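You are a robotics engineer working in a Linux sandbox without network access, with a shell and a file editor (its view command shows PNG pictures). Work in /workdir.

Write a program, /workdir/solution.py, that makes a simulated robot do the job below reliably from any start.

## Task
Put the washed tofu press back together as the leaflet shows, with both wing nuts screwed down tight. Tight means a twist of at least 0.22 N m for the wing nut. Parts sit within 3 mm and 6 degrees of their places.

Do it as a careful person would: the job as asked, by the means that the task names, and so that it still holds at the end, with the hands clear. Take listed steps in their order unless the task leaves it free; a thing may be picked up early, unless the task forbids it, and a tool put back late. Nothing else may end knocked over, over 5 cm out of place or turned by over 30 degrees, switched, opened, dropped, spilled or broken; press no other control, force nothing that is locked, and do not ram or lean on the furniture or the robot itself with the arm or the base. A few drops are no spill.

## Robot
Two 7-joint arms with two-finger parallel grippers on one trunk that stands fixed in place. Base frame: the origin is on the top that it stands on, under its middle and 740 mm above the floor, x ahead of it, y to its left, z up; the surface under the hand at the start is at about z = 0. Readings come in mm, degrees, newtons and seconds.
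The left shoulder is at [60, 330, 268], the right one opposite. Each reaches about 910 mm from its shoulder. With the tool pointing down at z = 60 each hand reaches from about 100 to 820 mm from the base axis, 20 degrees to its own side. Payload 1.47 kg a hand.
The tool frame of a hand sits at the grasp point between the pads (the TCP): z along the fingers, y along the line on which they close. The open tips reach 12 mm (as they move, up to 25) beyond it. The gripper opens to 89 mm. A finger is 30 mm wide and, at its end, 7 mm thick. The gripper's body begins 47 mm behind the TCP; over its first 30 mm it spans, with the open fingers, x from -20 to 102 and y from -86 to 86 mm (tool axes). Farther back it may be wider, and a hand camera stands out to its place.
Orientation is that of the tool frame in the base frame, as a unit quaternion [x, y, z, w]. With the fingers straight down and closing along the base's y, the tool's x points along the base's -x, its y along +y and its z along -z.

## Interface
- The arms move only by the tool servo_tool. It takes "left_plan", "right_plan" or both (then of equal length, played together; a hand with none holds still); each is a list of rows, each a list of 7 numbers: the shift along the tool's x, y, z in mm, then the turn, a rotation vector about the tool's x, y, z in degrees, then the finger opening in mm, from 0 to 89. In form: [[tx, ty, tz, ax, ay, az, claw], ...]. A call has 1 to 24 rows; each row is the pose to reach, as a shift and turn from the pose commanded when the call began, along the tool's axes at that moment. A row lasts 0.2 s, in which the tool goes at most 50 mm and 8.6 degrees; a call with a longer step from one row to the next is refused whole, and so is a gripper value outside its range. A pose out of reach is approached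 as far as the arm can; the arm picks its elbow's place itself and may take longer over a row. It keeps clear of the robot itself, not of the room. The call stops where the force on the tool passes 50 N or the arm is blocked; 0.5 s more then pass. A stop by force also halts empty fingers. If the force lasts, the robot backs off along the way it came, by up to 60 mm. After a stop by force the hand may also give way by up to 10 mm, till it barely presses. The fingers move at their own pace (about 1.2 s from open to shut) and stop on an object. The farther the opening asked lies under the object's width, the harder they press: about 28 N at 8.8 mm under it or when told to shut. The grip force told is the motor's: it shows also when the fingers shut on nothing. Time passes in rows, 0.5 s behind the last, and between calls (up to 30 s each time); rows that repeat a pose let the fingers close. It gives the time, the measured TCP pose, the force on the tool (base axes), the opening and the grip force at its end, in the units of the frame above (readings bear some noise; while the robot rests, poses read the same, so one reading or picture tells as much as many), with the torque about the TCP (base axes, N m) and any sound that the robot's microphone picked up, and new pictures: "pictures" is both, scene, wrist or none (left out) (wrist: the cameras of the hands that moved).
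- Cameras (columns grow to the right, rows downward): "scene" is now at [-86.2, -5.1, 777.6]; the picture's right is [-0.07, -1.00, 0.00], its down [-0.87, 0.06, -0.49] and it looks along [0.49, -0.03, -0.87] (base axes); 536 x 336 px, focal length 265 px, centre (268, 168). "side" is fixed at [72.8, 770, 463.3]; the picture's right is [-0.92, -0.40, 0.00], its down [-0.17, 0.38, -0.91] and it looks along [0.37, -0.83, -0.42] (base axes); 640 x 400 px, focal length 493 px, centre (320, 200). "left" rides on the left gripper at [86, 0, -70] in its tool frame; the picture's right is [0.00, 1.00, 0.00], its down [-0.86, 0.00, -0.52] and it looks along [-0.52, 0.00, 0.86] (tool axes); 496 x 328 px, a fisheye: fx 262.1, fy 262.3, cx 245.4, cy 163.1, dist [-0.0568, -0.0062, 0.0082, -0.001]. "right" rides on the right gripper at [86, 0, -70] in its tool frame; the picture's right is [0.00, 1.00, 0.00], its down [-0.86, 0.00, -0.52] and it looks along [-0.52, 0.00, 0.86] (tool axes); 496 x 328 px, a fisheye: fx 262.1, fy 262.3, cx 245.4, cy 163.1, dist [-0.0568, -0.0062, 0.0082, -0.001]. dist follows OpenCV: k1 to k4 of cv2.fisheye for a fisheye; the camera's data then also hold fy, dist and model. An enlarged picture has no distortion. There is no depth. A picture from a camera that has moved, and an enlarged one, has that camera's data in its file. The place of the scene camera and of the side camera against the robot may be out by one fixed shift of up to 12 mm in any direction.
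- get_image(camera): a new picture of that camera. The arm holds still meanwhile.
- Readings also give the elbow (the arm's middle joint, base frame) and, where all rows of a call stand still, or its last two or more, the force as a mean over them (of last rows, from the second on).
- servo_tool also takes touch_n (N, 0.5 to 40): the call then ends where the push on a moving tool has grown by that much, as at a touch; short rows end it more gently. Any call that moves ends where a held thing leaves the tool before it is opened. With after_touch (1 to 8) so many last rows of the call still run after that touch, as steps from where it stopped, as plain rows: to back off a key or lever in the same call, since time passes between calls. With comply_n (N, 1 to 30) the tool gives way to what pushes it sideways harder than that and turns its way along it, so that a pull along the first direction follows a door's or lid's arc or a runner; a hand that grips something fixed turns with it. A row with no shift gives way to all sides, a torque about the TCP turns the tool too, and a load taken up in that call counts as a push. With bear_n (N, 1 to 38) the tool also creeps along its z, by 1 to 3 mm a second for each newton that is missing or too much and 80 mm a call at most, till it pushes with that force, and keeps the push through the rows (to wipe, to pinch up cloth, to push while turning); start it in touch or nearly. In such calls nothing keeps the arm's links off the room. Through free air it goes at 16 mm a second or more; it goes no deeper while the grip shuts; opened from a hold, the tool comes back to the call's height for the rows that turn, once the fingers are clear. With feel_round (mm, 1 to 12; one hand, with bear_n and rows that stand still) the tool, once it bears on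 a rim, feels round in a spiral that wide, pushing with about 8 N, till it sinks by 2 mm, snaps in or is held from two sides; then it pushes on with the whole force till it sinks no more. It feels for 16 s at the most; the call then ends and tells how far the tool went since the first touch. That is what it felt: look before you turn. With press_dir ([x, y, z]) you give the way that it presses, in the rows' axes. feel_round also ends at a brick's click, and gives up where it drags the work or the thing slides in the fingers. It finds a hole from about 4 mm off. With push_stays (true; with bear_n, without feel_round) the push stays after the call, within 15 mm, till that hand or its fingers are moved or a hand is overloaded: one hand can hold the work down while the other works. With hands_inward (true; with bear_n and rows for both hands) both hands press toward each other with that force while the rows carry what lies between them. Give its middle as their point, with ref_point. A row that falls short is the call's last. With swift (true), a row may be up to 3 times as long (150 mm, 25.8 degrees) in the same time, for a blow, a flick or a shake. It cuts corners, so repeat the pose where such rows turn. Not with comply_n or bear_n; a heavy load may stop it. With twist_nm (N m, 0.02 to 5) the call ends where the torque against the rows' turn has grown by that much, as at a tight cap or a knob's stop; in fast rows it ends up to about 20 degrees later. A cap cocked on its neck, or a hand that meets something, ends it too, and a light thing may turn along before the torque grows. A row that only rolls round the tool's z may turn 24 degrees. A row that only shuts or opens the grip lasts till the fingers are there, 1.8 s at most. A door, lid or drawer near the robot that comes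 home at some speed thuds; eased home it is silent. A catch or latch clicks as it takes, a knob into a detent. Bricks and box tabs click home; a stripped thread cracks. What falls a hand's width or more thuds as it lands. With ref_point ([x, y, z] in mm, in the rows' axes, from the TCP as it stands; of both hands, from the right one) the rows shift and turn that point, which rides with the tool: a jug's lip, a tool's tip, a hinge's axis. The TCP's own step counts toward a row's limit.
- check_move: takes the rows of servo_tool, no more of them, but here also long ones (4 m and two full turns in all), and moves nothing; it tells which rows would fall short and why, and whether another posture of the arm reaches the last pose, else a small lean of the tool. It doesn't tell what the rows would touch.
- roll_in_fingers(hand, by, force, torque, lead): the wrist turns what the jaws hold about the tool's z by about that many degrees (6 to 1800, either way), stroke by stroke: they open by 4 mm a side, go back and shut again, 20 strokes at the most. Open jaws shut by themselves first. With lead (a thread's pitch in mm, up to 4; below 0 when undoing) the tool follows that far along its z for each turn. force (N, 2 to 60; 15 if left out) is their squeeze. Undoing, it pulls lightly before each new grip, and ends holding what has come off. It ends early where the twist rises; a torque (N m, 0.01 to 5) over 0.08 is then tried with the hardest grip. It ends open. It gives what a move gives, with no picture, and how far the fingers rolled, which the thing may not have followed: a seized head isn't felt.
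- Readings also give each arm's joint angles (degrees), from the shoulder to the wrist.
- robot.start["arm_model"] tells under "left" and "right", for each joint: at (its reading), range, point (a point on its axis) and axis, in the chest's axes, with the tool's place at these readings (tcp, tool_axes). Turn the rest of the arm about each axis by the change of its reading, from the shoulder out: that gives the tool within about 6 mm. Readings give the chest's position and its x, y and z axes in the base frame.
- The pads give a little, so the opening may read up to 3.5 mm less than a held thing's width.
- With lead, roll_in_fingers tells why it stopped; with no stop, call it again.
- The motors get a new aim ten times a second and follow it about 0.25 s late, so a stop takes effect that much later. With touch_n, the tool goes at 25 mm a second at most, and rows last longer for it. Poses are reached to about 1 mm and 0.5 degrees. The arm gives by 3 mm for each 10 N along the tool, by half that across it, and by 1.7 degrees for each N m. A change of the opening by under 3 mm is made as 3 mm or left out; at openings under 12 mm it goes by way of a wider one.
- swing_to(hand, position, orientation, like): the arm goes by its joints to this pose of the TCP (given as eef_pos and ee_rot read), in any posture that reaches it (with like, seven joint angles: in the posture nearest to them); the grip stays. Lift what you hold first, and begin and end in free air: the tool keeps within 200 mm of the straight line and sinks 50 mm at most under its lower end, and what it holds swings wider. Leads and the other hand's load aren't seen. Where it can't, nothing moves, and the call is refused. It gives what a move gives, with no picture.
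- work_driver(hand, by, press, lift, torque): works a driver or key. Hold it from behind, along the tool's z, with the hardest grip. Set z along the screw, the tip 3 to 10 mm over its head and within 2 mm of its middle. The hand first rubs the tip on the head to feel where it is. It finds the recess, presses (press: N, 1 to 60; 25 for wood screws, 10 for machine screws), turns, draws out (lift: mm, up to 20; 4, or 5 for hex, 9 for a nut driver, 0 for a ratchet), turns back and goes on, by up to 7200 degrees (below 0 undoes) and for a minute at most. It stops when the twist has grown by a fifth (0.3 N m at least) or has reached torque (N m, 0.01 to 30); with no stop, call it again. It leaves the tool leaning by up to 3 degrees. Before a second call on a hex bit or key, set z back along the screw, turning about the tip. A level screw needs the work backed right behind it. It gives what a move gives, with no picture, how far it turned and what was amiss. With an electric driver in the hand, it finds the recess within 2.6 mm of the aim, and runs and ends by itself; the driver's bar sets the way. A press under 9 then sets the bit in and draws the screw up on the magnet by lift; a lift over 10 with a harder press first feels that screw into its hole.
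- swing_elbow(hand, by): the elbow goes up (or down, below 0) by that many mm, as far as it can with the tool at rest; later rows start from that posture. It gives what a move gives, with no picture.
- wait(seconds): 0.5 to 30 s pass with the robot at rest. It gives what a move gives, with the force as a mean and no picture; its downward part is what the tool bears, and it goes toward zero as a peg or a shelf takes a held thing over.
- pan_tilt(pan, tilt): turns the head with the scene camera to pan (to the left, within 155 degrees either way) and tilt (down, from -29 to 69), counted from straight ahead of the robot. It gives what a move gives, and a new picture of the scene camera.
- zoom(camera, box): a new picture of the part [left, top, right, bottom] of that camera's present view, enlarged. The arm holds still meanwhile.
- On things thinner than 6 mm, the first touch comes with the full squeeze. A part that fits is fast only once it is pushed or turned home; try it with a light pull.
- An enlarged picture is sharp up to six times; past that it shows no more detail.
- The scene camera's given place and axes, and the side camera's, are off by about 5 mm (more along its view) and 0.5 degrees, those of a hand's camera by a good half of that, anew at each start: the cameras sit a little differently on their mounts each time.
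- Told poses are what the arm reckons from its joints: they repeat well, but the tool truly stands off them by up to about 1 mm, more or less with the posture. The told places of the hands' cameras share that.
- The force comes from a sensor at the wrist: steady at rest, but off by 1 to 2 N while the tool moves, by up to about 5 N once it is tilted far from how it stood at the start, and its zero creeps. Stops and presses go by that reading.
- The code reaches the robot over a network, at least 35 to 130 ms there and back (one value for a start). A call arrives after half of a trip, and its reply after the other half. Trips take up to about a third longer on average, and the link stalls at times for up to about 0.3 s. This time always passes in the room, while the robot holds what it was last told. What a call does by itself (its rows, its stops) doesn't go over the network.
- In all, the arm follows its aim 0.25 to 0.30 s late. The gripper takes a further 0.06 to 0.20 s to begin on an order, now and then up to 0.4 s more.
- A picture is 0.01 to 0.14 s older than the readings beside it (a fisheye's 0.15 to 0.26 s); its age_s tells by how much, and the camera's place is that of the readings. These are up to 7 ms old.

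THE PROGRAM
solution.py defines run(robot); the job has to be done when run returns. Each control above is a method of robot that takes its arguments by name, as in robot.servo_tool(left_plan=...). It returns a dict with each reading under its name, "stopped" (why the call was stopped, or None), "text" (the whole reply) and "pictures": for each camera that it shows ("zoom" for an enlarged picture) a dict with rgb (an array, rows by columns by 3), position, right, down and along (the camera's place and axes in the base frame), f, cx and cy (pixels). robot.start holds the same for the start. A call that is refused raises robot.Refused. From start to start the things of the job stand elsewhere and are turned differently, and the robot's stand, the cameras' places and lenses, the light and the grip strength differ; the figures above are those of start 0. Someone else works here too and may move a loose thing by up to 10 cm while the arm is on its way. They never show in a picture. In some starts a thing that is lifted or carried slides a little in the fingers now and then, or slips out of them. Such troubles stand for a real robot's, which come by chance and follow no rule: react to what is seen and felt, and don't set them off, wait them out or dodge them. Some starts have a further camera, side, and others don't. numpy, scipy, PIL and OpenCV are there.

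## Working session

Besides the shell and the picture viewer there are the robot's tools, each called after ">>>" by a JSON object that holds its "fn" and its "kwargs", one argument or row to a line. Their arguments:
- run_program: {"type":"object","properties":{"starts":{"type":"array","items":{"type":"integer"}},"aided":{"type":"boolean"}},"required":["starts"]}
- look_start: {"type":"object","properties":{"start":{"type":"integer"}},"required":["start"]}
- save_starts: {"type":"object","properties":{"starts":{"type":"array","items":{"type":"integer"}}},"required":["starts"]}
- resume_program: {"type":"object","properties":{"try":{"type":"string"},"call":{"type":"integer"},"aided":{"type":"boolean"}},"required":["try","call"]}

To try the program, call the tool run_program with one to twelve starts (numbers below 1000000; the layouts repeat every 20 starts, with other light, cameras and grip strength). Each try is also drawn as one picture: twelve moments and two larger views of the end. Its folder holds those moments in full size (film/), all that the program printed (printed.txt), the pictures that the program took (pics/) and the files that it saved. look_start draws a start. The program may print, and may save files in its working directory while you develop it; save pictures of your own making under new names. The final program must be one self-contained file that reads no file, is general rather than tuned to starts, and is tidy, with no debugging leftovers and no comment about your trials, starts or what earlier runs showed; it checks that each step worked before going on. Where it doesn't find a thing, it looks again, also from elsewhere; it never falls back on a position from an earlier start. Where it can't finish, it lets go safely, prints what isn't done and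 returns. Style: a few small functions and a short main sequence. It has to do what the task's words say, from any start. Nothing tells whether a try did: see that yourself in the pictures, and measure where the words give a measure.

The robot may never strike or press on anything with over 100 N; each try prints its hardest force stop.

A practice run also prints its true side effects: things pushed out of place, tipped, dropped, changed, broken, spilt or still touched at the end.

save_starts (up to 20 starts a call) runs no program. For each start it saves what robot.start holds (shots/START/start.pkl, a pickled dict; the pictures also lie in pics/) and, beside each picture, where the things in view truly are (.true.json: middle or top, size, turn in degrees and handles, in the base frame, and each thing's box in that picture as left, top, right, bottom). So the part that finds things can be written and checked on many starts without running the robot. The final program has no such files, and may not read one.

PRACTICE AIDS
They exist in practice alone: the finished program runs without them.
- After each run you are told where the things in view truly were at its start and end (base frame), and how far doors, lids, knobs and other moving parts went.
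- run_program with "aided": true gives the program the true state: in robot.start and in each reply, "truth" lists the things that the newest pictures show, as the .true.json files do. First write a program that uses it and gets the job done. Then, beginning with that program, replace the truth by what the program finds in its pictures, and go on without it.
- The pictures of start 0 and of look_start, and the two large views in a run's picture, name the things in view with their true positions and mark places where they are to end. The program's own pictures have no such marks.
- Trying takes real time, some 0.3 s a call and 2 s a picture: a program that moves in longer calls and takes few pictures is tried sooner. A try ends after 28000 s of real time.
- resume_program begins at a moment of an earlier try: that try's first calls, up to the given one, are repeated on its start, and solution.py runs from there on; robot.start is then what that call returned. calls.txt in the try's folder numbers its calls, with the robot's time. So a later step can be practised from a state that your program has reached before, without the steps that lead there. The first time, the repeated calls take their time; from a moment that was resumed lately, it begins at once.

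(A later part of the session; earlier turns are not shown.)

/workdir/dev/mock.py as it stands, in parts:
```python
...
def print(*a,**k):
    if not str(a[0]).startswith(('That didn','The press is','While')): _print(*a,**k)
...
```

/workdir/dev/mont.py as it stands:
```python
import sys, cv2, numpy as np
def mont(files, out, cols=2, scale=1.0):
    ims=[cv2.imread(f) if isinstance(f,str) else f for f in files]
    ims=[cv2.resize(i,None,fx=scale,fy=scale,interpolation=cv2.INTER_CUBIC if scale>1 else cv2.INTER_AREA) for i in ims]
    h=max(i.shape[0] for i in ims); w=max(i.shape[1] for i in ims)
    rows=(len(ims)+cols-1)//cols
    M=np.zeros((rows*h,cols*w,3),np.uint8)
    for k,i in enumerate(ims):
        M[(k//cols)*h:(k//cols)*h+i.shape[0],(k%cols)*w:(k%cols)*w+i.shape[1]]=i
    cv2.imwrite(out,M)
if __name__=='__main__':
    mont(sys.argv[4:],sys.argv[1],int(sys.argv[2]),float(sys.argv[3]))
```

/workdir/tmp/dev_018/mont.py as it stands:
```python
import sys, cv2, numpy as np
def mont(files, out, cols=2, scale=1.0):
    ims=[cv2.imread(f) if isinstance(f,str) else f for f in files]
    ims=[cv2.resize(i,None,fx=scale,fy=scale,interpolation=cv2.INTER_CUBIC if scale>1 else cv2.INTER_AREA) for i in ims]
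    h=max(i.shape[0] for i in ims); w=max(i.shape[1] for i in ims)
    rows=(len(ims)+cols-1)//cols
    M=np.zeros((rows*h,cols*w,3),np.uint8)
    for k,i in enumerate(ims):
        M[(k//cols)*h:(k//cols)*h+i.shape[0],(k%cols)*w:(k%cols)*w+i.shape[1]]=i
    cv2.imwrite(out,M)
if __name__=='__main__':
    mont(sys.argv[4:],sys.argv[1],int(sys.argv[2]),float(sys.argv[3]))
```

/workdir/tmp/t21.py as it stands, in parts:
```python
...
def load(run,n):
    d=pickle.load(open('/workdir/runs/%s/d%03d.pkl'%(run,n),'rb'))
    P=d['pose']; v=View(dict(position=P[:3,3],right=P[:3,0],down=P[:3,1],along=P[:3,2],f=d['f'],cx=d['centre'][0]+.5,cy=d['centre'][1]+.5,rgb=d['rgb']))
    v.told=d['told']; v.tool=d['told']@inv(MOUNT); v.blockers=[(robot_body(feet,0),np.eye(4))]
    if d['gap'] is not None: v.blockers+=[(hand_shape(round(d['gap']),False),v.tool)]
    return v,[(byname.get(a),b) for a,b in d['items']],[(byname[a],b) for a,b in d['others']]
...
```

>>> {"fn": "run_program", "kwargs": {
  "starts": [92,93,94,95,96,97,98,99,100,101,102,105],
  "aided": false
}}

```text
start 92: the program ran to its end; ended at 1345 s after 1055 calls; force stops 0; side effects: none; picture: runs/041_start92/film.png
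truly, at the start (base frame, mm): tofu press base middle [388.0, -44.0, 68.0], turned -87.0 degrees; slotted floor middle [272.0, 392.0, 16.0], turned -107.0 degrees; long side wall middle [383.0, 254.0, 38.0], turned -91.0 degrees; short end wall middle [276.0, -257.0, 36.0], turned 1.0 degrees; long side wall middle [463.0, 253.0, 38.0], turned -91.0 degrees; short end wall middle [278.0, -322.0, 36.0], turned 1.0 degrees; pressing lid middle [385.0, -404.0, 41.0], turned -89.0 degrees; cross bar middle [455.0, -347.0, 24.0], turned -89.0 degrees; wing nut middle [163.0, 175.0, 9.0], turned 179.0 degrees; wing nut middle [246.0, -473.0, 17.0], turned -43.0 degrees; first tofu press board middle [368.0, 254.0, 9.0], turned -91.0 degrees; tofu press leaflet middle [635.0, -40.0, 133.0], turned -90.0 degrees; second tofu press board middle [343.0, -350.0, 9.0], turned -89.0 degrees
truly, at the end (base frame, mm): tofu press base middle [388.0, -44.0, 68.0], turned -88.0 degrees; slotted floor middle [388.0, -44.0, 30.0], turned -87.0 degrees; long side wall middle [351.0, -46.0, 49.0], turned -87.0 degrees; short end wall middle [391.0, -120.0, 52.0], turned 2.0 degrees; long side wall middle [424.0, -43.0, 49.0], turned -87.0 degrees; short end wall middle [384.0, 32.0, 52.0], turned 2.0 degrees; pressing lid middle [388.0, -44.0, 69.0], turned -87.0 degrees; cross bar middle [388.0, -44.0, 110.0], turned -88.0 degrees; wing nut middle [392.0, -148.0, 129.0], turned -96.0 degrees; wing nut middle [383.0, 60.0, 129.0], turned -4.0 degrees
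The press is together and both wing nuts are tight.

start 93: the program ran to its end; ended at 1545 s after 1161 calls; force stops 0; side effects: none; picture: runs/041_start93/film.png
truly, at the start (base frame, mm): tofu press base middle [373.0, -41.0, 68.0], turned -134.0 degrees; slotted floor middle [239.0, 220.0, 17.0], turned -113.0 degrees; long side wall middle [386.0, 260.0, 38.0], turned -89.0 degrees; short end wall middle [301.0, -253.0, 36.0], turned -4.0 degrees; long side wall middle [466.0, 261.0, 38.0], turned -89.0 degrees; short end wall middle [296.0, -318.0, 36.0], turned -4.0 degrees; pressing lid middle [397.0, -475.0, 41.0], turned 90.0 degrees; cross bar middle [509.0, -345.0, 16.0], turned -21.0 degrees; wing nut middle [119.0, 221.0, 9.0], turned 101.0 degrees; wing nut middle [237.0, -474.0, 17.0], turned -72.0 degrees; first tofu press board middle [371.0, 260.0, 9.0], turned -89.0 degrees; tofu press leaflet middle [635.0, -40.0, 133.0], turned -90.0 degrees; second tofu press board middle [359.0, -353.0, 9.0], turned -94.0 degrees
truly, at the end (base frame, mm): tofu press base middle [368.0, -40.0, 68.0], turned -136.0 degrees; slotted floor middle [369.0, -41.0, 30.0], turned -136.0 degrees; long side wall middle [394.0, -67.0, 49.0], turned -136.0 degrees; short end wall middle [313.0, -93.0, 52.0], turned -46.0 degrees; long side wall middle [342.0, -13.0, 49.0], turned -136.0 degrees; short end wall middle [423.0, 12.0, 52.0], turned -46.0 degrees; pressing lid middle [368.0, -40.0, 69.0], turned 44.0 degrees; cross bar middle [368.0, -40.0, 110.0], turned 44.0 degrees; wing nut middle [294.0, -113.0, 129.0], turned -149.0 degrees; wing nut middle [443.0, 32.0, 129.0], turned 141.0 degrees
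That didn't work: the short wall slipped out.
That didn't work: the wing nut slipped out.
The press is together and both wing nuts are tight.

start 94: the program ran to its end; ended at 1339 s after 983 calls; force stops 0; side effects: none; picture: runs/041_start94/film.png
truly, at the start (base frame, mm): tofu press base middle [305.0, 1.0, 68.0], turned -170.0 degrees; slotted floor middle [297.0, 433.0, 17.0], turned -138.0 degrees; long side wall middle [389.0, 312.0, 38.0], turned -91.0 degrees; short end wall middle [302.0, -145.0, 36.0], turned 0.0 degrees; long side wall middle [469.0, 311.0, 38.0], turned -91.0 degrees; short end wall middle [301.0, -210.0, 36.0], turned 0.0 degrees; pressing lid middle [406.0, -295.0, 41.0], turned -90.0 degrees; cross bar middle [478.0, -241.0, 24.0], turned -90.0 degrees; wing nut middle [181.0, 275.0, 9.0], turned 83.0 degrees; wing nut middle [250.0, -301.0, 17.0], turned -107.0 degrees; tofu press leaflet middle [637.0, 19.0, 133.0], turned -90.0 degrees; second tofu press board middle [366.0, -240.0, 9.0], turned -90.0 degrees
truly, at the end (base frame, mm): tofu press base middle [305.0, 1.0, 68.0], turned -170.0 degrees; slotted floor middle [305.0, 0.0, 30.0], turned -170.0 degrees; long side wall middle [311.0, -35.0, 49.0], turned -170.0 degrees; short end wall middle [230.0, -13.0, 52.0], turned 101.0 degrees; long side wall middle [298.0, 37.0, 49.0], turned -170.0 degrees; short end wall middle [380.0, 15.0, 52.0], turned -80.0 degrees; pressing lid middle [305.0, 1.0, 69.0], turned -170.0 degrees; cross bar middle [305.0, 1.0, 110.0], turned -170.0 degrees; wing nut middle [407.0, 20.0, 129.0], turned 48.0 degrees; wing nut middle [202.0, -18.0, 129.0], turned 24.0 degrees
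The press is together and both wing nuts are tight.

start 95: the program ran to its end; ended at 1321 s after 1011 calls; force stops 0; side effects: none; picture: runs/041_start95/film.png
truly, at the start (base frame, mm): tofu press base middle [345.0, 108.0, 68.0], turned -161.0 degrees; slotted floor middle [224.0, 529.0, 16.0], turned 172.0 degrees; long side wall middle [372.0, 435.0, 38.0], turned -101.0 degrees; short end wall middle [279.0, -110.0, 36.0], turned -7.0 degrees; long side wall middle [450.0, 419.0, 38.0], turned -101.0 degrees; short end wall middle [271.0, -175.0, 36.0], turned -7.0 degrees; pressing lid middle [365.0, -272.0, 41.0], turned -97.0 degrees; cross bar middle [443.0, -226.0, 24.0], turned -97.0 degrees; wing nut middle [166.0, 322.0, 9.0], turned 28.0 degrees; wing nut middle [252.0, -287.0, 17.0], turned 151.0 degrees; tofu press leaflet middle [604.0, 39.0, 133.0], turned -90.0 degrees; first tofu press board middle [357.0, 438.0, 9.0], turned -101.0 degrees; second tofu press board middle [332.0, -212.0, 9.0], turned -97.0 degrees
truly, at the end (base frame, mm): tofu press base middle [344.0, 110.0, 68.0], turned -162.0 degrees; slotted floor middle [344.0, 110.0, 30.0], turned -162.0 degrees; long side wall middle [332.0, 146.0, 49.0], turned -162.0 degrees; short end wall middle [271.0, 87.0, 52.0], turned -72.0 degrees; long side wall middle [355.0, 75.0, 49.0], turned -162.0 degrees; short end wall middle [416.0, 134.0, 52.0], turned -72.0 degrees; pressing lid middle [344.0, 111.0, 69.0], turned -162.0 degrees; cross bar middle [344.0, 110.0, 110.0], turned -162.0 degrees; wing nut middle [245.0, 78.0, 129.0], turned -155.0 degrees; wing nut middle [443.0, 142.0, 129.0], turned -106.0 degrees
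The press is together and both wing nuts are tight.

start 96: the program ran to its end; ended at 1443 s after 1131 calls; force stops 0; side effects: none; picture: runs/041_start96/film.png
truly, at the start (base frame, mm): tofu press base middle [325.0, -53.0, 68.0], turned 164.0 degrees; slotted floor middle [240.0, 199.0, 17.0], turned 31.0 degrees; long side wall middle [378.0, 297.0, 38.0], turned -89.0 degrees; short end wall middle [280.0, -286.0, 36.0], turned 3.0 degrees; long side wall middle [458.0, 299.0, 38.0], turned -89.0 degrees; short end wall middle [283.0, -351.0, 36.0], turned 3.0 degrees; pressing lid middle [392.0, -430.0, 41.0], turned -87.0 degrees; cross bar middle [541.0, -412.0, 8.0], turned -87.0 degrees; wing nut middle [90.0, 237.0, 9.0], turned -118.0 degrees; wing nut middle [243.0, -474.0, 17.0], turned 97.0 degrees; tofu press leaflet middle [632.0, -5.0, 133.0], turned -89.0 degrees; first tofu press board middle [363.0, 297.0, 9.0], turned -89.0 degrees; second tofu press board middle [350.0, -377.0, 9.0], turned -87.0 degrees
truly, at the end (base frame, mm): tofu press base middle [316.0, -57.0, 68.0], turned 162.0 degrees; slotted floor middle [316.0, -57.0, 30.0], turned -18.0 degrees; long side wall middle [327.0, -22.0, 49.0], turned -18.0 degrees; short end wall middle [388.0, -80.0, 52.0], turned 72.0 degrees; long side wall middle [304.0, -92.0, 49.0], turned -18.0 degrees; short end wall middle [244.0, -33.0, 52.0], turned 72.0 degrees; pressing lid middle [317.0, -57.0, 69.0], turned -18.0 degrees; cross bar middle [316.0, -57.0, 110.0], turned -18.0 degrees; wing nut middle [217.0, -25.0, 129.0], turned 44.0 degrees; wing nut middle [415.0, -89.0, 129.0], turned 74.0 degrees
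That didn't work: the long wall doesn't sit in its place.
The press is together and both wing nuts are tight.

start 97: the program ran to its end; ended at 1503 s after 1090 calls; force stops 0; side effects: none; picture: runs/041_start97/film.png
truly, at the start (base frame, mm): tofu press base middle [285.0, -41.0, 68.0], turned -138.0 degrees; slotted floor middle [277.0, 310.0, 22.0], turned -91.0 degrees; long side wall middle [376.0, 268.0, 38.0], turned -91.0 degrees; short end wall middle [300.0, -264.0, 36.0], turned -5.0 degrees; long side wall middle [456.0, 266.0, 38.0], turned -91.0 degrees; short end wall middle [295.0, -329.0, 36.0], turned -5.0 degrees; pressing lid middle [385.0, -456.0, 41.0], turned -83.0 degrees; cross bar middle [468.0, -374.0, 24.0], turned -95.0 degrees; wing nut middle [225.0, 372.0, 17.0], turned 94.0 degrees; wing nut middle [266.0, -418.0, 17.0], turned -49.0 degrees; tofu press leaflet middle [631.0, -23.0, 133.0], turned -91.0 degrees; first tofu press board middle [361.0, 268.0, 9.0], turned -91.0 degrees; second tofu press board middle [357.0, -364.0, 9.0], turned -95.0 degrees
truly, at the end (base frame, mm): tofu press base middle [295.0, -34.0, 68.0], turned -138.0 degrees; slotted floor middle [295.0, -34.0, 30.0], turned -138.0 degrees; long side wall middle [319.0, -61.0, 49.0], turned -138.0 degrees; short end wall middle [237.0, -84.0, 52.0], turned -48.0 degrees; long side wall middle [270.0, -6.0, 49.0], turned -138.0 degrees; short end wall middle [351.0, 17.0, 52.0], turned 132.0 degrees; pressing lid middle [295.0, -33.0, 69.0], turned -138.0 degrees; cross bar middle [296.0, -34.0, 110.0], turned -139.0 degrees; wing nut middle [372.0, 35.0, 129.0], turned 180.0 degrees; wing nut middle [217.0, -103.0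, 129.0], turned -15.0 degrees
The press is together and both wing nuts are tight.

start 98: the program ran to its end; ended at 1758 s after 1313 calls; force stops 0; side effects: none; picture: runs/041_start98/film.png
truly, at the start (base frame, mm): tofu press base middle [297.0, -31.0, 68.0], turned -18.0 degrees; slotted floor middle [259.0, 275.0, 22.0], turned -83.0 degrees; long side wall middle [363.0, 248.0, 38.0], turned -83.0 degrees; short end wall middle [283.0, -237.0, 36.0], turned 6.0 degrees; long side wall middle [443.0, 258.0, 38.0], turned -83.0 degrees; short end wall middle [290.0, -302.0, 36.0], turned 6.0 degrees; pressing lid middle [404.0, -375.0, 41.0], turned -84.0 degrees; cross bar middle [484.0, -435.0, 19.0], turned -90.0 degrees; wing nut middle [177.0, 219.0, 9.0], turned 135.0 degrees; wing nut middle [304.0, -378.0, 17.0], turned -64.0 degrees; first tofu press board middle [348.0, 246.0, 9.0], turned -83.0 degrees; tofu press leaflet middle [631.0, -62.0, 133.0], turned -90.0 degrees; second tofu press board middle [358.0, -325.0, 9.0], turned -84.0 degrees
truly, at the end (base frame, mm): tofu press base middle [296.0, -32.0, 68.0], turned -19.0 degrees; slotted floor middle [296.0, -32.0, 30.0], turned -19.0 degrees; long side wall middle [308.0, 3.0, 49.0], turned -19.0 degrees; short end wall middle [367.0, -57.0, 52.0], turned 71.0 degrees; long side wall middle [284.0, -67.0, 49.0], turned 161.0 degrees; short end wall middle [224.0, -7.0, 52.0], turned 71.0 degrees; pressing lid middle [296.0, -32.0, 69.0], turned -19.0 degrees; cross bar middle [296.0, -31.0, 110.0], turned -19.0 degrees; wing nut middle [197.0, 2.0, 129.0], turned 61.0 degrees; wing nut middle [394.0, -66.0, 129.0], turned -110.0 degrees
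That didn't work: the long wall slipped out.
That didn't work: the short wall slipped out.
That didn't work: the wing nut slipped out.
The press is together and both wing nuts are tight.

start 99: the program ran to its end; ended at 1456 s after 1122 calls; force stops 1, the hardest at 50 N; side effects: none; picture: runs/041_start99/film.png
truly, at the start (base frame, mm): tofu press base middle [270.0, 72.0, 68.0], turned 171.0 degrees; slotted floor middle [184.0, 454.0, 15.0], turned 6.0 degrees; long side wall middle [371.0, 390.0, 38.0], turned -80.0 degrees; short end wall middle [291.0, -105.0, 36.0], turned 2.0 degrees; long side wall middle [450.0, 403.0, 38.0], turned -80.0 degrees; short end wall middle [293.0, -170.0, 36.0], turned 2.0 degrees; pressing lid middle [386.0, -310.0, 41.0], turned 66.0 degrees; cross bar middle [471.0, -193.0, 24.0], turned -88.0 degrees; wing nut middle [220.0, 373.0, 17.0], turned 24.0 degrees; wing nut middle [240.0, -298.0, 17.0], turned 146.0 degrees; first tofu press board middle [357.0, 387.0, 9.0], turned -80.0 degrees; tofu press leaflet middle [635.0, 60.0, 133.0], turned -90.0 degrees; second tofu press board middle [359.0, -197.0, 9.0], turned -88.0 degrees
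truly, at the end (base frame, mm): tofu press base middle [271.0, 73.0, 68.0], turned 172.0 degrees; slotted floor middle [271.0, 73.0, 30.0], turned -8.0 degrees; long side wall middle [276.0, 110.0, 49.0], turned -8.0 degrees; short end wall middle [346.0, 62.0, 52.0], turned -98.0 degrees; long side wall middle [265.0, 36.0, 49.0], turned 172.0 degrees; short end wall middle [196.0, 83.0, 52.0], turned 82.0 degrees; pressing lid middle [271.0, 74.0, 69.0], turned 172.0 degrees; cross bar middle [271.0, 73.0, 110.0], turned -8.0 degrees; wing nut middle [374.0, 58.0, 129.0], turned -7.0 degrees; wing nut middle [168.0, 88.0, 129.0], turned -131.0 degrees
That didn't work: the lid slipped out.
The press is together and both wing nuts are tight.

start 100: the program ran to its end; ended at 1587 s after 1147 calls; force stops 0; side effects: none; picture: runs/041_start100/film.png
truly, at the start (base frame, mm): tofu press base middle [351.0, -34.0, 68.0], turned 34.0 degrees; slotted floor middle [187.0, 252.0, 11.0], turned 85.0 degrees; long side wall middle [363.0, 275.0, 38.0], turned -92.0 degrees; short end wall middle [292.0, -261.0, 36.0], turned 0.0 degrees; long side wall middle [443.0, 272.0, 38.0], turned -92.0 degrees; short end wall middle [292.0, -326.0, 36.0], turned 0.0 degrees; pressing lid middle [382.0, -452.0, 41.0], turned -103.0 degrees; cross bar middle [484.0, -462.0, 20.0], turned 77.0 degrees; wing nut middle [172.0, 116.0, 9.0], turned 171.0 degrees; wing nut middle [246.0, -458.0, 17.0], turned 178.0 degrees; first tofu press board middle [348.0, 276.0, 9.0], turned -92.0 degrees; tofu press leaflet middle [622.0, -40.0, 133.0], turned -90.0 degrees; second tofu press board middle [357.0, -357.0, 9.0], turned -90.0 degrees
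truly, at the end (base frame, mm): tofu press base middle [349.0, -35.0, 68.0], turned 34.0 degrees; slotted floor middle [349.0, -35.0, 30.0], turned -145.0 degrees; long side wall middle [328.0, -5.0, 49.0], turned -146.0 degrees; short end wall middle [286.0, -78.0, 52.0], turned -56.0 degrees; long side wall middle [370.0, -66.0, 49.0], turned -146.0 degrees; short end wall middle [412.0, 7.0, 52.0], turned 124.0 degrees; pressing lid middle [350.0, -35.0, 69.0], turned -146.0 degrees; cross bar middle [349.0, -36.0, 110.0], turned 34.0 degrees; wing nut middle [263.0, -94.0, 129.0], turned 118.0 degrees; wing nut middle [435.0, 23.0, 129.0], turned -25.0 degrees
That didn't work: the long wall slipped out.
The press is together and both wing nuts are tight.

start 101: the program ran to its end; ended at 1968 s after 1505 calls; force stops 0; side effects: none; picture: runs/041_start101/film.png
truly, at the start (base frame, mm): tofu press base middle [289.0, 123.0, 68.0], turned -8.0 degrees; slotted floor middle [197.0, 496.0, 14.0], turned 169.0 degrees; long side wall middle [371.0, 396.0, 38.0], turned -96.0 degrees; short end wall middle [256.0, -146.0, 36.0], turned 10.0 degrees; long side wall middle [451.0, 388.0, 38.0], turned -96.0 degrees; short end wall middle [267.0, -210.0, 36.0], turned 10.0 degrees; pressing lid middle [353.0, -338.0, 41.0], turned -68.0 degrees; cross bar middle [407.0, -102.0, 20.0], turned 130.0 degrees; wing nut middle [200.0, 403.0, 9.0], turned -27.0 degrees; wing nut middle [264.0, -361.0, 17.0], turned 5.0 degrees; tofu press leaflet middle [630.0, 45.0, 133.0], turned -90.0 degrees; first tofu press board middle [357.0, 398.0, 9.0], turned -96.0 degrees; second tofu press board middle [336.0, -228.0, 9.0], turned -80.0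 degrees
truly, at the end (base frame, mm): tofu press base middle [266.0, 129.0, 68.0], turned -7.0 degrees; slotted floor middle [266.0, 129.0, 30.0], turned -7.0 degrees; long side wall middle [271.0, 166.0, 49.0], turned 173.0 degrees; short end wall middle [342.0, 120.0, 52.0], turned 83.0 degrees; long side wall middle [262.0, 92.0, 49.0], turned 173.0 degrees; short end wall middle [191.0, 138.0, 52.0], turned -97.0 degrees; pressing lid middle [267.0, 129.0, 69.0], turned -7.0 degrees; cross bar middle [266.0, 129.0, 110.0], turned 173.0 degrees; wing nut middle [163.0, 142.0, 129.0], turned -141.0 degrees; wing nut middle [369.0, 116.0, 129.0], turned 58.0 degrees
That didn't work: the slotted floor slipped out.
That didn't work: the short wall doesn't sit in its place.
That didn't work: the wing nut slipped out.
That didn't work: the wing nut slipped out.
The press is together and both wing nuts are tight.

start 102: the program ran to its end; ended at 9434 s after 4312 calls; force stops 0; side effects: none; picture: runs/041_start102/film.png
truly, at the start (base frame, mm): tofu press base middle [297.0, -13.0, 68.0], turned 158.0 degrees; slotted floor middle [246.0, 369.0, 19.0], turned -98.0 degrees; long side wall middle [338.0, 267.0, 38.0], turned -87.0 degrees; short end wall middle [220.0, -220.0, 36.0], turned 13.0 degrees; long side wall middle [418.0, 271.0, 38.0], turned -87.0 degrees; short end wall middle [234.0, -284.0, 36.0], turned 13.0 degrees; pressing lid middle [342.0, -368.0, 41.0], turned 113.0 degrees; cross bar middle [413.0, -274.0, 24.0], turned -77.0 degrees; wing nut middle [57.0, 227.0, 9.0], turned -156.0 degrees; wing nut middle [226.0, -350.0, 17.0], turned -30.0 degrees; tofu press leaflet middle [585.0, 10.0, 133.0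], turned -90.0 degrees; second tofu press board middle [304.0, -298.0, 9.0], turned -77.0 degrees; first tofu press board middle [323.0, 266.0, 9.0], turned -87.0 degrees
truly, at the end (base frame, mm): tofu press base middle [339.0, -31.0, 68.0], turned 113.0 degrees; slotted floor middle [339.0, -31.0, 30.0], turned 112.0 degrees; long side wall middle [326.0, -34.0, 42.0], turned -94.0 degrees; short end wall middle [317.0, 38.0, 54.0], turned -143.0 degrees; long side wall middle [476.0, 487.0, 30.0], turned 23.0 degrees; short end wall middle [234.0, -295.0, 36.0], turned 11.0 degrees; pressing lid middle [340.0, -382.0, 41.0], turned 111.0 degrees; cross bar middle [409.0, -290.0, 24.0], turned -75.0 degrees; wing nut middle [57.0, 227.0, 9.0], turned -156.0 degrees; wing nut middle [221.0, -359.0, 17.0], turned -32.0 degrees
That didn't work: the base has been moved.
That didn't work: the short wall doesn't sit in its place.
That didn't work: the short wall lies where it can be neither taken nor pushed.
That didn't work: the long wall doesn't go in.
That didn't work: the long wall can't be made out in the hand.
That didn't work: the long wall lies where it can be neither taken nor pushed.
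That didn't work: the long wall lies where it can be neither taken nor pushed.
That didn't work: the long wall lies where it can be neither taken nor pushed.
That didn't work: the long wall can't be got hold of.
That didn't work: the long wall is nowhere to be seen.
That didn't work: the long wall is nowhere to be seen.
That didn't work: the long wall can't be got hold of.
That didn't work: the long wall can't be got hold of.
That didn't work: the long wall can't be got hold of.
That didn't work: the long wall doesn't go in.
That didn't work: the long wall is nowhere to be seen.
That didn't work: the long wall is nowhere to be seen.
Not done: the long wall is nowhere to be seen. The wing nuts are not tight. Not in place: long wall, long wall, short wall, short wall, lid, cross bar, wing nut, wing nut.

start 105: the program ran to its end; ended at 2022 s after 1533 calls; force stops 0; side effects: none; picture: runs/041_start105/film.png
truly, at the start (base frame, mm): tofu press base middle [269.0, 76.0, 68.0], turned 173.0 degrees; slotted floor middle [269.0, 491.0, 16.0], turned -91.0 degrees; long side wall middle [385.0, 360.0, 38.0], turned -87.0 degrees; short end wall middle [240.0, -192.0, 36.0], turned 13.0 degrees; long side wall middle [465.0, 365.0, 38.0], turned -87.0 degrees; short end wall middle [254.0, -256.0, 36.0], turned 13.0 degrees; pressing lid middle [378.0, -352.0, 41.0], turned 90.0 degrees; cross bar middle [434.0, -245.0, 24.0], turned -77.0 degrees; wing nut middle [79.0, 231.0, 9.0], turned -3.0 degrees; wing nut middle [248.0, -336.0, 17.0], turned -172.0 degrees; tofu press leaflet middle [634.0, 30.0, 133.0], turned -90.0 degrees; first tofu press board middle [370.0, 359.0, 9.0], turned -87.0 degrees; second tofu press board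 middle [325.0, -270.0, 9.0], turned -77.0 degrees
truly, at the end (base frame, mm): tofu press base middle [269.0, 76.0, 68.0], turned 172.0 degrees; slotted floor middle [269.0, 76.0, 30.0], turned 172.0 degrees; long side wall middle [275.0, 113.0, 49.0], turned -8.0 degrees; short end wall middle [345.0, 66.0, 52.0], turned 82.0 degrees; long side wall middle [265.0, 40.0, 49.0], turned 172.0 degrees; short end wall middle [194.0, 87.0, 52.0], turned -98.0 degrees; pressing lid middle [269.0, 76.0, 69.0], turned 172.0 degrees; cross bar middle [268.0, 76.0, 110.0], turned -8.0 degrees; wing nut middle [166.0, 91.0, 129.0], turned 28.0 degrees; wing nut middle [372.0, 62.0, 129.0], turned -39.0 degrees
That didn't work: the lid doesn't sit in its place.
The press is together and both wing nuts are tight.
```

```bash
cd /workdir; cmp solution.py tmp/final_041.py && echo same; mkdir -p tmp/dev_041; cp dev/p[0-9]_*.py tmp/dev_041/; cd runs/041_start102; ls pics | grep png | sort -n | awk -F_ '$1<520{printf "%s ",$1}'; echo; sed -n 150,420p calls.txt | awk '{printf "%s:%s:%s ", $1,int($2),substr($4,1,2)}'
```

```text
same
000 000 000 000 004 005 006 007 008 009 010 011 012 013 014 015 016 022 028 034 039 049 055 061 069 075 076 077 078 085 086 087 088 095 114 119 123 127 132 140 149 167 171 175 180 184 194 202 219 225 226 227 228 234 238 242 247 251 258 264 270 287 292 296 300 304 314 319 324 335 340 346 354 358 365 366 367 368 373 374 375 376 382 383 384 385 390 395 406 411 416 422 423 424 425 433 439 445 451 457 464 470 476 482 488 494 501 507 513 
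150:203:zo 151:204:se 152:205:se 153:206:wa 154:206:zo 155:207:se 156:208:se 157:209:wa 158:209:zo 159:210:se 160:211:se 161:212:wa 162:212:zo 163:213:se 164:214:se 165:216:se 166:217:se 167:219:se 168:220:se 169:221:se 170:222:wa 171:222:zo 172:228:sw 173:231:sw 174:231:ch 175:232:se 176:232:ch 177:233:wa 178:233:zo 179:235:ch 180:236:se 181:236:ch 182:238:se 183:241:se 184:242:se 185:244:se 186:245:se 187:246:se 188:246:ch 189:247:se 190:250:sw 191:250:ch 192:251:se 193:252:wa 194:252:zo 195:253:se 196:255:sw 197:255:ch 198:256:se 199:257:wa 200:257:zo 201:257:zo 202:257:zo 203:257:zo 204:263:sw 205:263:ch 206:264:se 207:265:wa 208:265:zo 209:266:se 210:272:se 211:273:wa 212:273:zo 213:274:se 214:275:se 215:276:wa 216:276:zo 217:277:se 218:277:se 219:278:wa 220:278:zo 221:279:se 222:280:se 223:281:wa 224:281:zo 225:283:se 226:285:se 227:286:se 228:288:se 229:289:se 230:290:wa 231:290:zo 232:293:sw 233:293:ch 234:294:se 235:295:wa 236:295:zo 237:299:sw 238:299:ch 239:301:se 240:301:ch 241:302:wa 242:302:zo 243:303:ch 244:304:se 245:304:ch 246:306:se 247:309:se 248:311:se 249:312:se 250:313:se 251:314:se 252:314:ch 253:315:se 254:317:sw 255:317:ch 256:319:se 257:320:wa 258:320:zo 259:321:se 260:325:se 261:326:wa 262:326:zo 263:327:se 264:328:se 265:329:wa 266:329:zo 267:330:se 268:331:se 269:332:wa 270:332:zo 271:333:se 272:334:se 273:335:wa 274:335:zo 275:336:se 276:337:se 277:341:se 278:342:se 279:344:se 280:346:se 281:347:se 282:348:wa 283:348:zo 284:350:sw 285:350:ch 286:350:se 287:352:wa 288:352:zo 289:356:sw 290:356:ch 291:357:se 292:358:wa 293:358:zo 294:361:se 295:363:sw 296:363:ch 297:364:se 298:368:se 299:370:se 300:372:se 301:373:se 302:374:wa 303:374:zo 304:377:sw 305:377:ch 306:378:se 307:379:wa 308:379:zo 309:383:sw 310:383:ch 311:383:se 312:385:wa 313:385:zo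 314:386:se 315:391:sw 316:392:se 317:396:sw 318:396:ch 319:397:se 320:398:wa 321:398:zo 322:400:se 323:401:se 324:402:wa 325:402:zo 326:403:se 327:405:sw 328:405:ch 329:405:se 330:407:wa 331:407:zo 332:407:zo 333:407:zo 334:407:zo 335:416:sw 336:416:ch 337:417:se 338:418:wa 339:418:zo 340:418:zo 341:418:zo 342:418:zo 343:428:sw 344:428:ch 345:429:se 346:430:wa 347:430:zo 348:430:zo 349:430:zo 350:430:zo 351:439:sw 352:439:ch 353:440:se 354:441:wa 355:441:zo 356:445:sw 357:445:ch 358:446:se 359:447:wa 360:447:zo 361:450:se 362:451:sw 363:451:ch 364:452:se 365:456:se 366:457:se 367:459:se 368:460:se 369:461:wa 370:461:zo 371:465:sw 372:465:ch 373:466:se 374:467:wa 375:467:zo 376:471:sw 377:471:ch 378:472:se 379:473:wa 380:473:zo 381:476:sw 382:476:ch 383:477:se 384:478:wa 385:478:zo 386:478:zo 387:478:zo 388:478:zo 389:498:sw 390:501:sw 391:501:ch 392:503:se 393:503:ch 394:504:wa 395:504:zo 396:507:sw 397:507:ch 398:508:se 399:508:ch 400:509:wa 401:509:zo 402:512:sw 403:512:ch 404:513:se 405:513:ch 406:514:wa 407:514:zo 408:517:sw 409:517:ch 410:518:se 411:518:ch 412:519:wa 413:519:zo 414:521:sw 415:522:ch 416:522:se 417:522:ch 418:523:wa 419:523:zo 420:526:sw 
```

View /workdir/runs/041_start102/film.png

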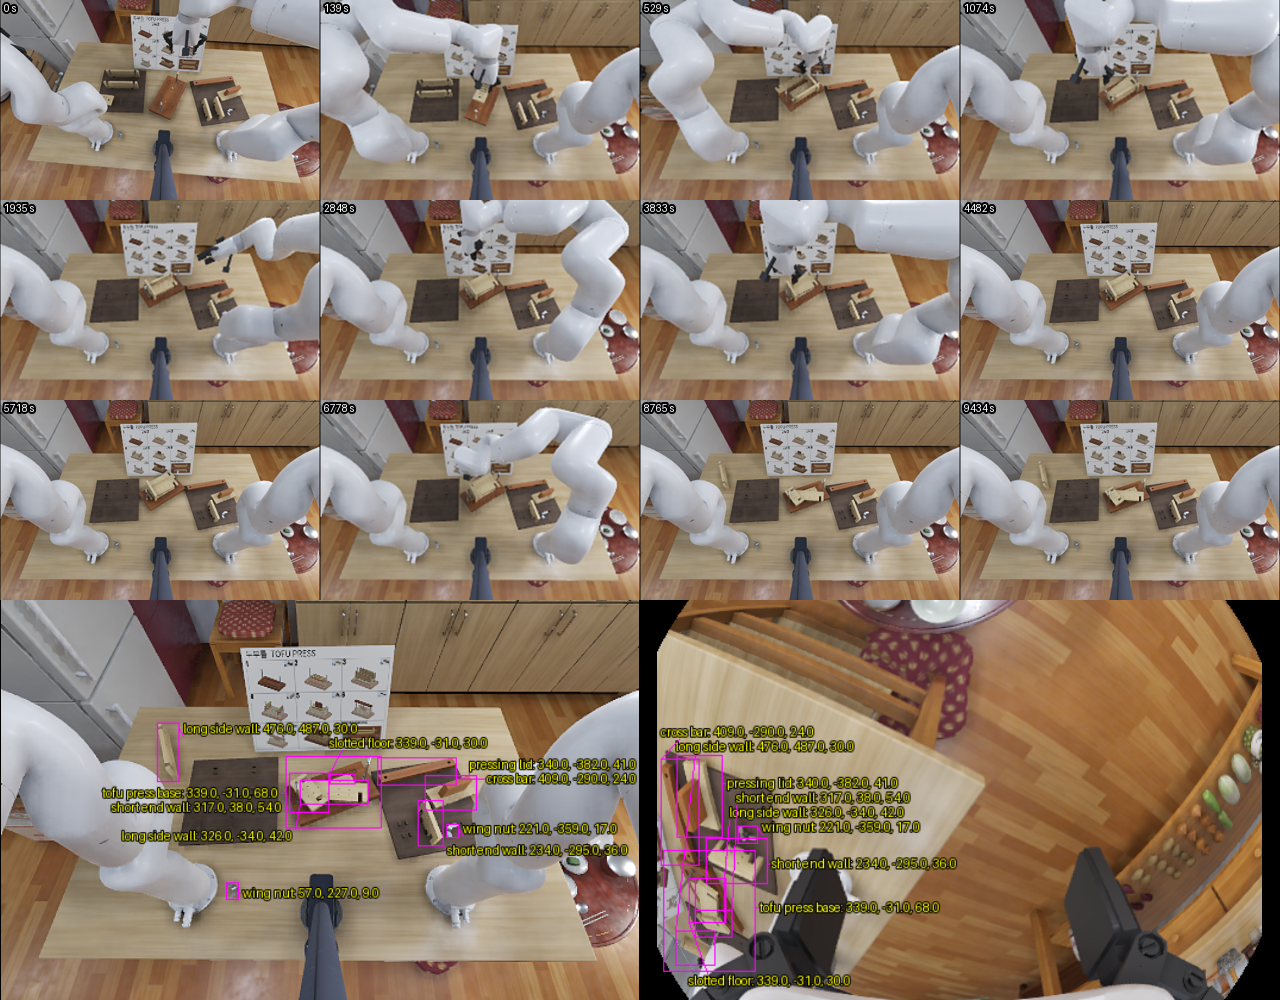

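```bash
cd /workdir/runs/041_start102; python3 ../../dev/mont.py /workdir/tmp/m4.png 4 0.75 $(for n in 219 234 251 258 264 287 300 304 314 319 324 335; do echo pics/${n}_zoom.png; done); python3 ../../dev/mont.py /workdir/tmp/m5.png 4 0.75 $(for n in 340 346 354 358 390 395 406 411 416 433 439 445; do echo pics/${n}_zoom.png; done)
```

```text
(no output)
```

View /workdir/tmp/m4.png

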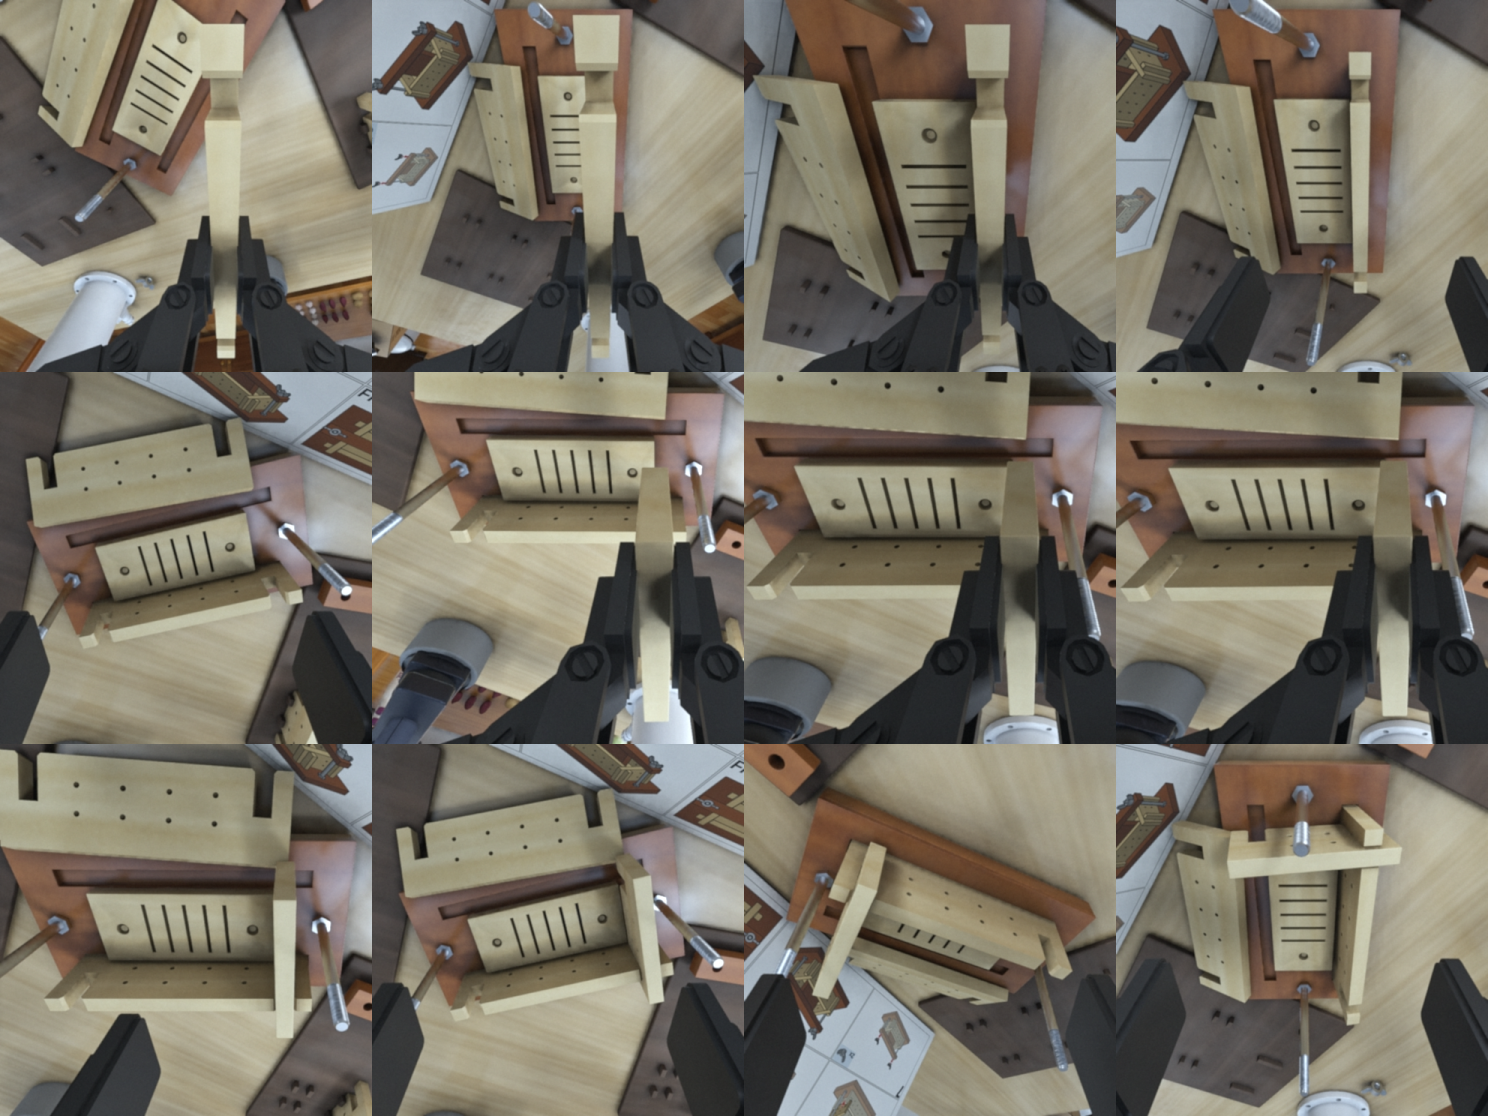

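View /workdir/tmp/m5.png

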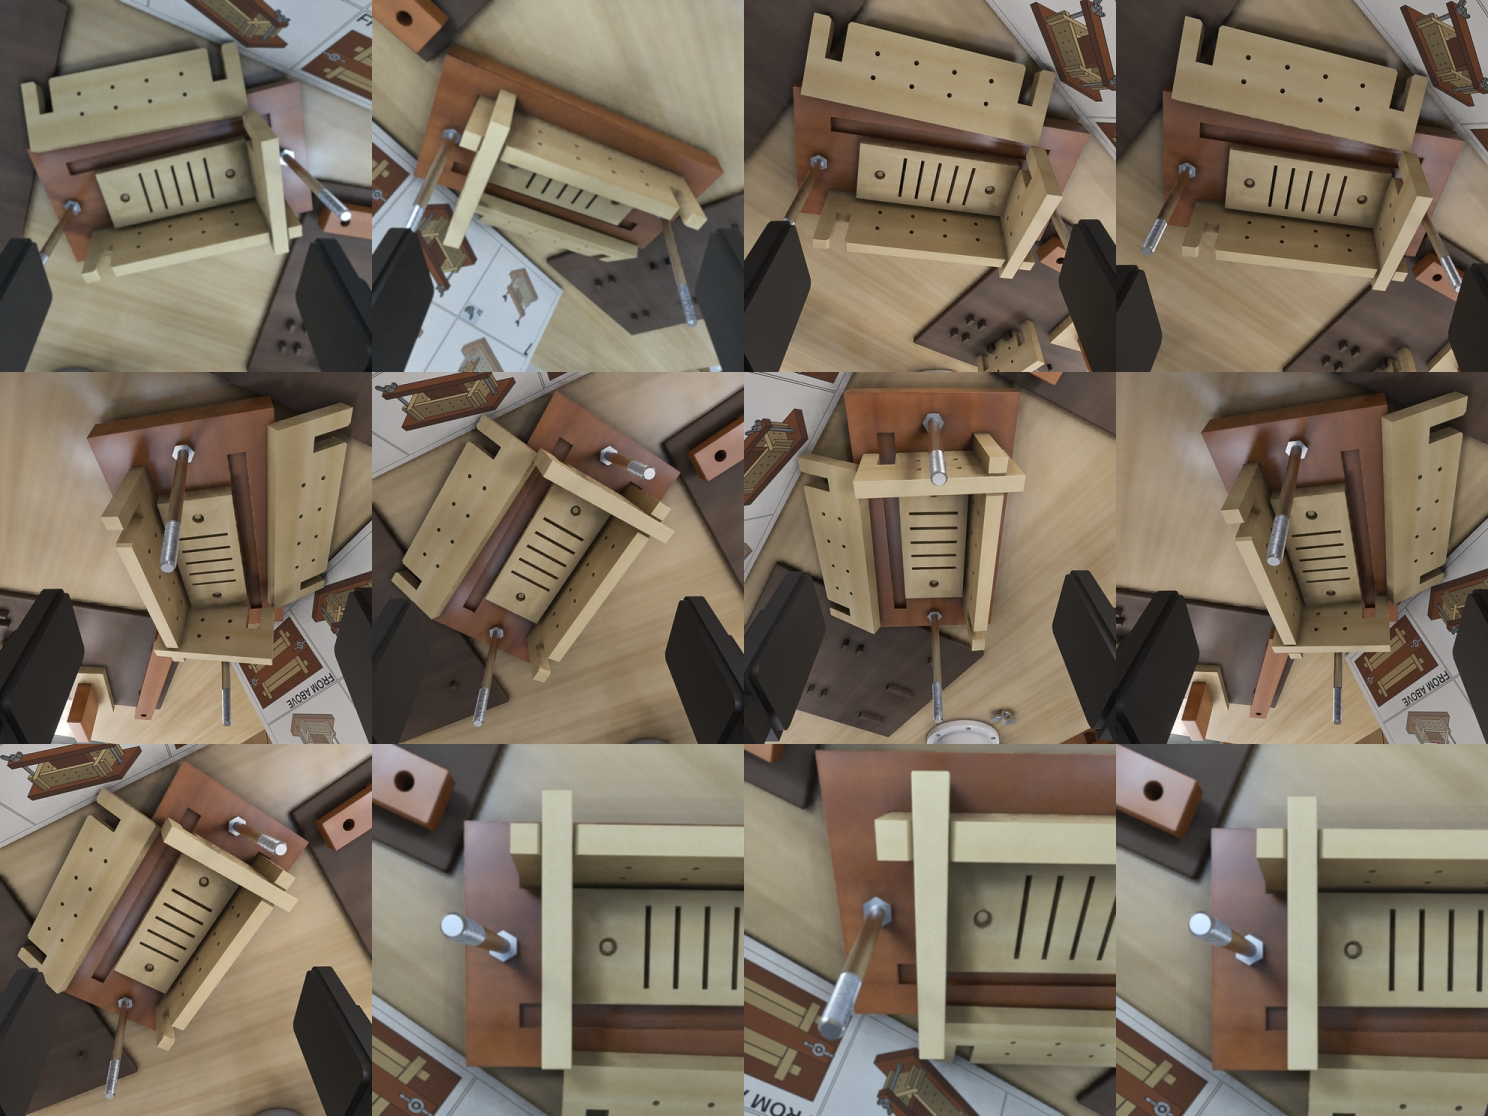

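```bash
cd /workdir/runs/041_start99; python3 - <<'EOF'
import glob,json,os
L=[]
for f in sorted(glob.glob('pics/*.json'),key=lambda f:int(os.path.basename(f).split('_')[0])):
    n=int(os.path.basename(f).split('_')[0]); d=json.load(open(f))
    if 260<n<620: L.append('%d:%s'%(n,[round(v) for v in d['position']]))
print(' '.join(L).replace(', ',','))
EOF
sed -n 330,560p calls.txt | awk '{printf "%s:%s:%s ", $1,int($2),substr($4,1,2)}'
```

```text
261:[327,-49,222] 268:[327,-48,258] 275:[176,-177,208] 292:[176,-32,283] 296:[176,-33,223] 300:[176,-32,224] 304:[176,-32,223] 308:[175,-34,222] 316:[175,-33,257] 325:[423,-234,210] 344:[377,-60,284] 349:[373,-284,439] 350:[373,-284,439] 351:[373,-284,439] 352:[373,-284,439] 361:[413,-212,213] 377:[184,82,285] 382:[185,84,228] 386:[184,85,229] 390:[183,84,228] 394:[184,85,228] 401:[184,84,256] 407:[190,158,308] 413:[471,-108,181] 430:[184,84,255] 434:[183,84,238] 438:[184,85,241] 442:[185,83,241] 446:[184,84,242] 456:[185,84,277] 463:[324,422,110] 481:[244,498,95] 488:[424,458,376] 489:[424,458,376] 490:[424,458,376] 491:[424,458,376] 497:[305,444,109] 512:[298,449,94] 544:[466,390,170] 552:[432,424,170] 570:[397,139,253] 571:[397,139,253] 575:[397,139,240] 576:[397,139,240] 580:[398,139,240] 581:[398,139,240] 585:[399,140,241] 586:[399,140,241] 590:[397,139,241] 591:[397,139,241] 599:[291,24,220] 606:[293,22,223] 613:[294,22,221]
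330:424:se 331:427:se 332:428:se 333:430:se 334:431:se 335:432:se 336:432:ch 337:434:se 338:436:sw 339:436:ch 340:437:se 341:438:wa 342:438:zo 343:439:se 344:442:se 345:443:wa 346:443:zo 347:444:se 348:445:se 349:446:wa 350:446:zo 351:447:se 352:448:se 353:449:wa 354:449:zo 355:450:se 356:451:se 357:452:wa 358:452:zo 359:457:se 360:459:se 361:461:se 362:462:se 363:463:se 364:464:wa 365:464:zo 366:466:sw 367:466:ch 368:467:se 369:468:wa 370:468:zo 371:473:sw 372:473:ch 373:473:se 374:474:ch 375:475:wa 376:475:zo 377:476:ch 378:477:se 379:477:ch 380:479:se 381:482:se 382:483:se 383:485:se 384:486:se 385:487:se 386:487:ch 387:489:se 388:491:sw 389:491:ch 390:493:se 391:494:wa 392:494:zo 393:495:se 394:496:se 395:497:wa 396:497:zo 397:498:se 398:499:se 399:500:wa 400:500:zo 401:501:se 402:502:se 403:503:wa 404:503:zo 405:504:se 406:505:se 407:506:wa 408:506:zo 409:507:se 410:508:se 411:512:se 412:514:se 413:515:se 414:517:se 415:518:se 416:519:wa 417:519:zo 418:527:sw 419:529:sw 420:529:ch 421:530:se 422:530:ch 423:531:wa 424:532:zo 425:535:ch 426:536:se 427:537:sw 428:537:ch 429:538:se 430:538:ch 431:540:se 432:543:se 433:546:se 434:547:se 435:549:se 436:550:se 437:552:se 438:553:se 439:554:se 440:555:wa 441:555:zo 442:556:ch 443:557:se 444:558:sw 445:559:ch 446:560:se 447:561:wa 448:561:zo 449:561:zo 450:561:zo 451:561:zo 452:567:sw 453:567:ch 454:568:se 455:568:ch 456:569:wa 457:569:zo 458:573:ch 459:574:se 460:574:ch 461:576:se 462:579:se 463:582:se 464:583:se 465:585:se 466:587:se 467:589:se 468:590:se 469:592:se 470:593:wa 471:593:zo 472:596:ch 473:597:se 474:598:sw 475:599:ch 476:600:se 477:600:ch 478:601:se 479:604:se 480:607:se 481:608:se 482:610:se 483:611:se 484:612:se 485:612:ch 486:613:se 487:614:sw 488:614:ch 489:615:se 490:617:se 491:619:se 492:620:se 493:621:se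 494:623:ch 495:624:se 496:625:sw 497:625:ch 498:626:se 499:626:ch 500:628:se 501:629:wa 502:629:zo 503:631:ch 504:632:se 505:633:sw 506:633:ch 507:634:se 508:634:ch 509:635:wa 510:635:zo 511:636:ch 512:637:se 513:637:ch 514:639:se 515:642:se 516:646:se 517:646:se 518:648:se 519:649:se 520:650:se 521:650:ch 522:651:se 523:654:sw 524:654:ch 525:655:se 526:656:wa 527:656:zo 528:656:zo 529:657:se 530:659:se 531:660:wa 532:660:zo 533:660:zo 534:661:se 535:662:se 536:663:wa 537:663:zo 538:663:zo 539:664:se 540:665:se 541:666:wa 542:666:zo 543:666:zo 544:667:se 545:668:se 546:669:wa 547:669:zo 548:669:zo 549:670:se 550:671:se 551:674:se 552:677:se 553:679:se 554:680:wa 555:680:zo 556:683:se 557:684:se 558:685:se 559:688:se 560:690:se 
```

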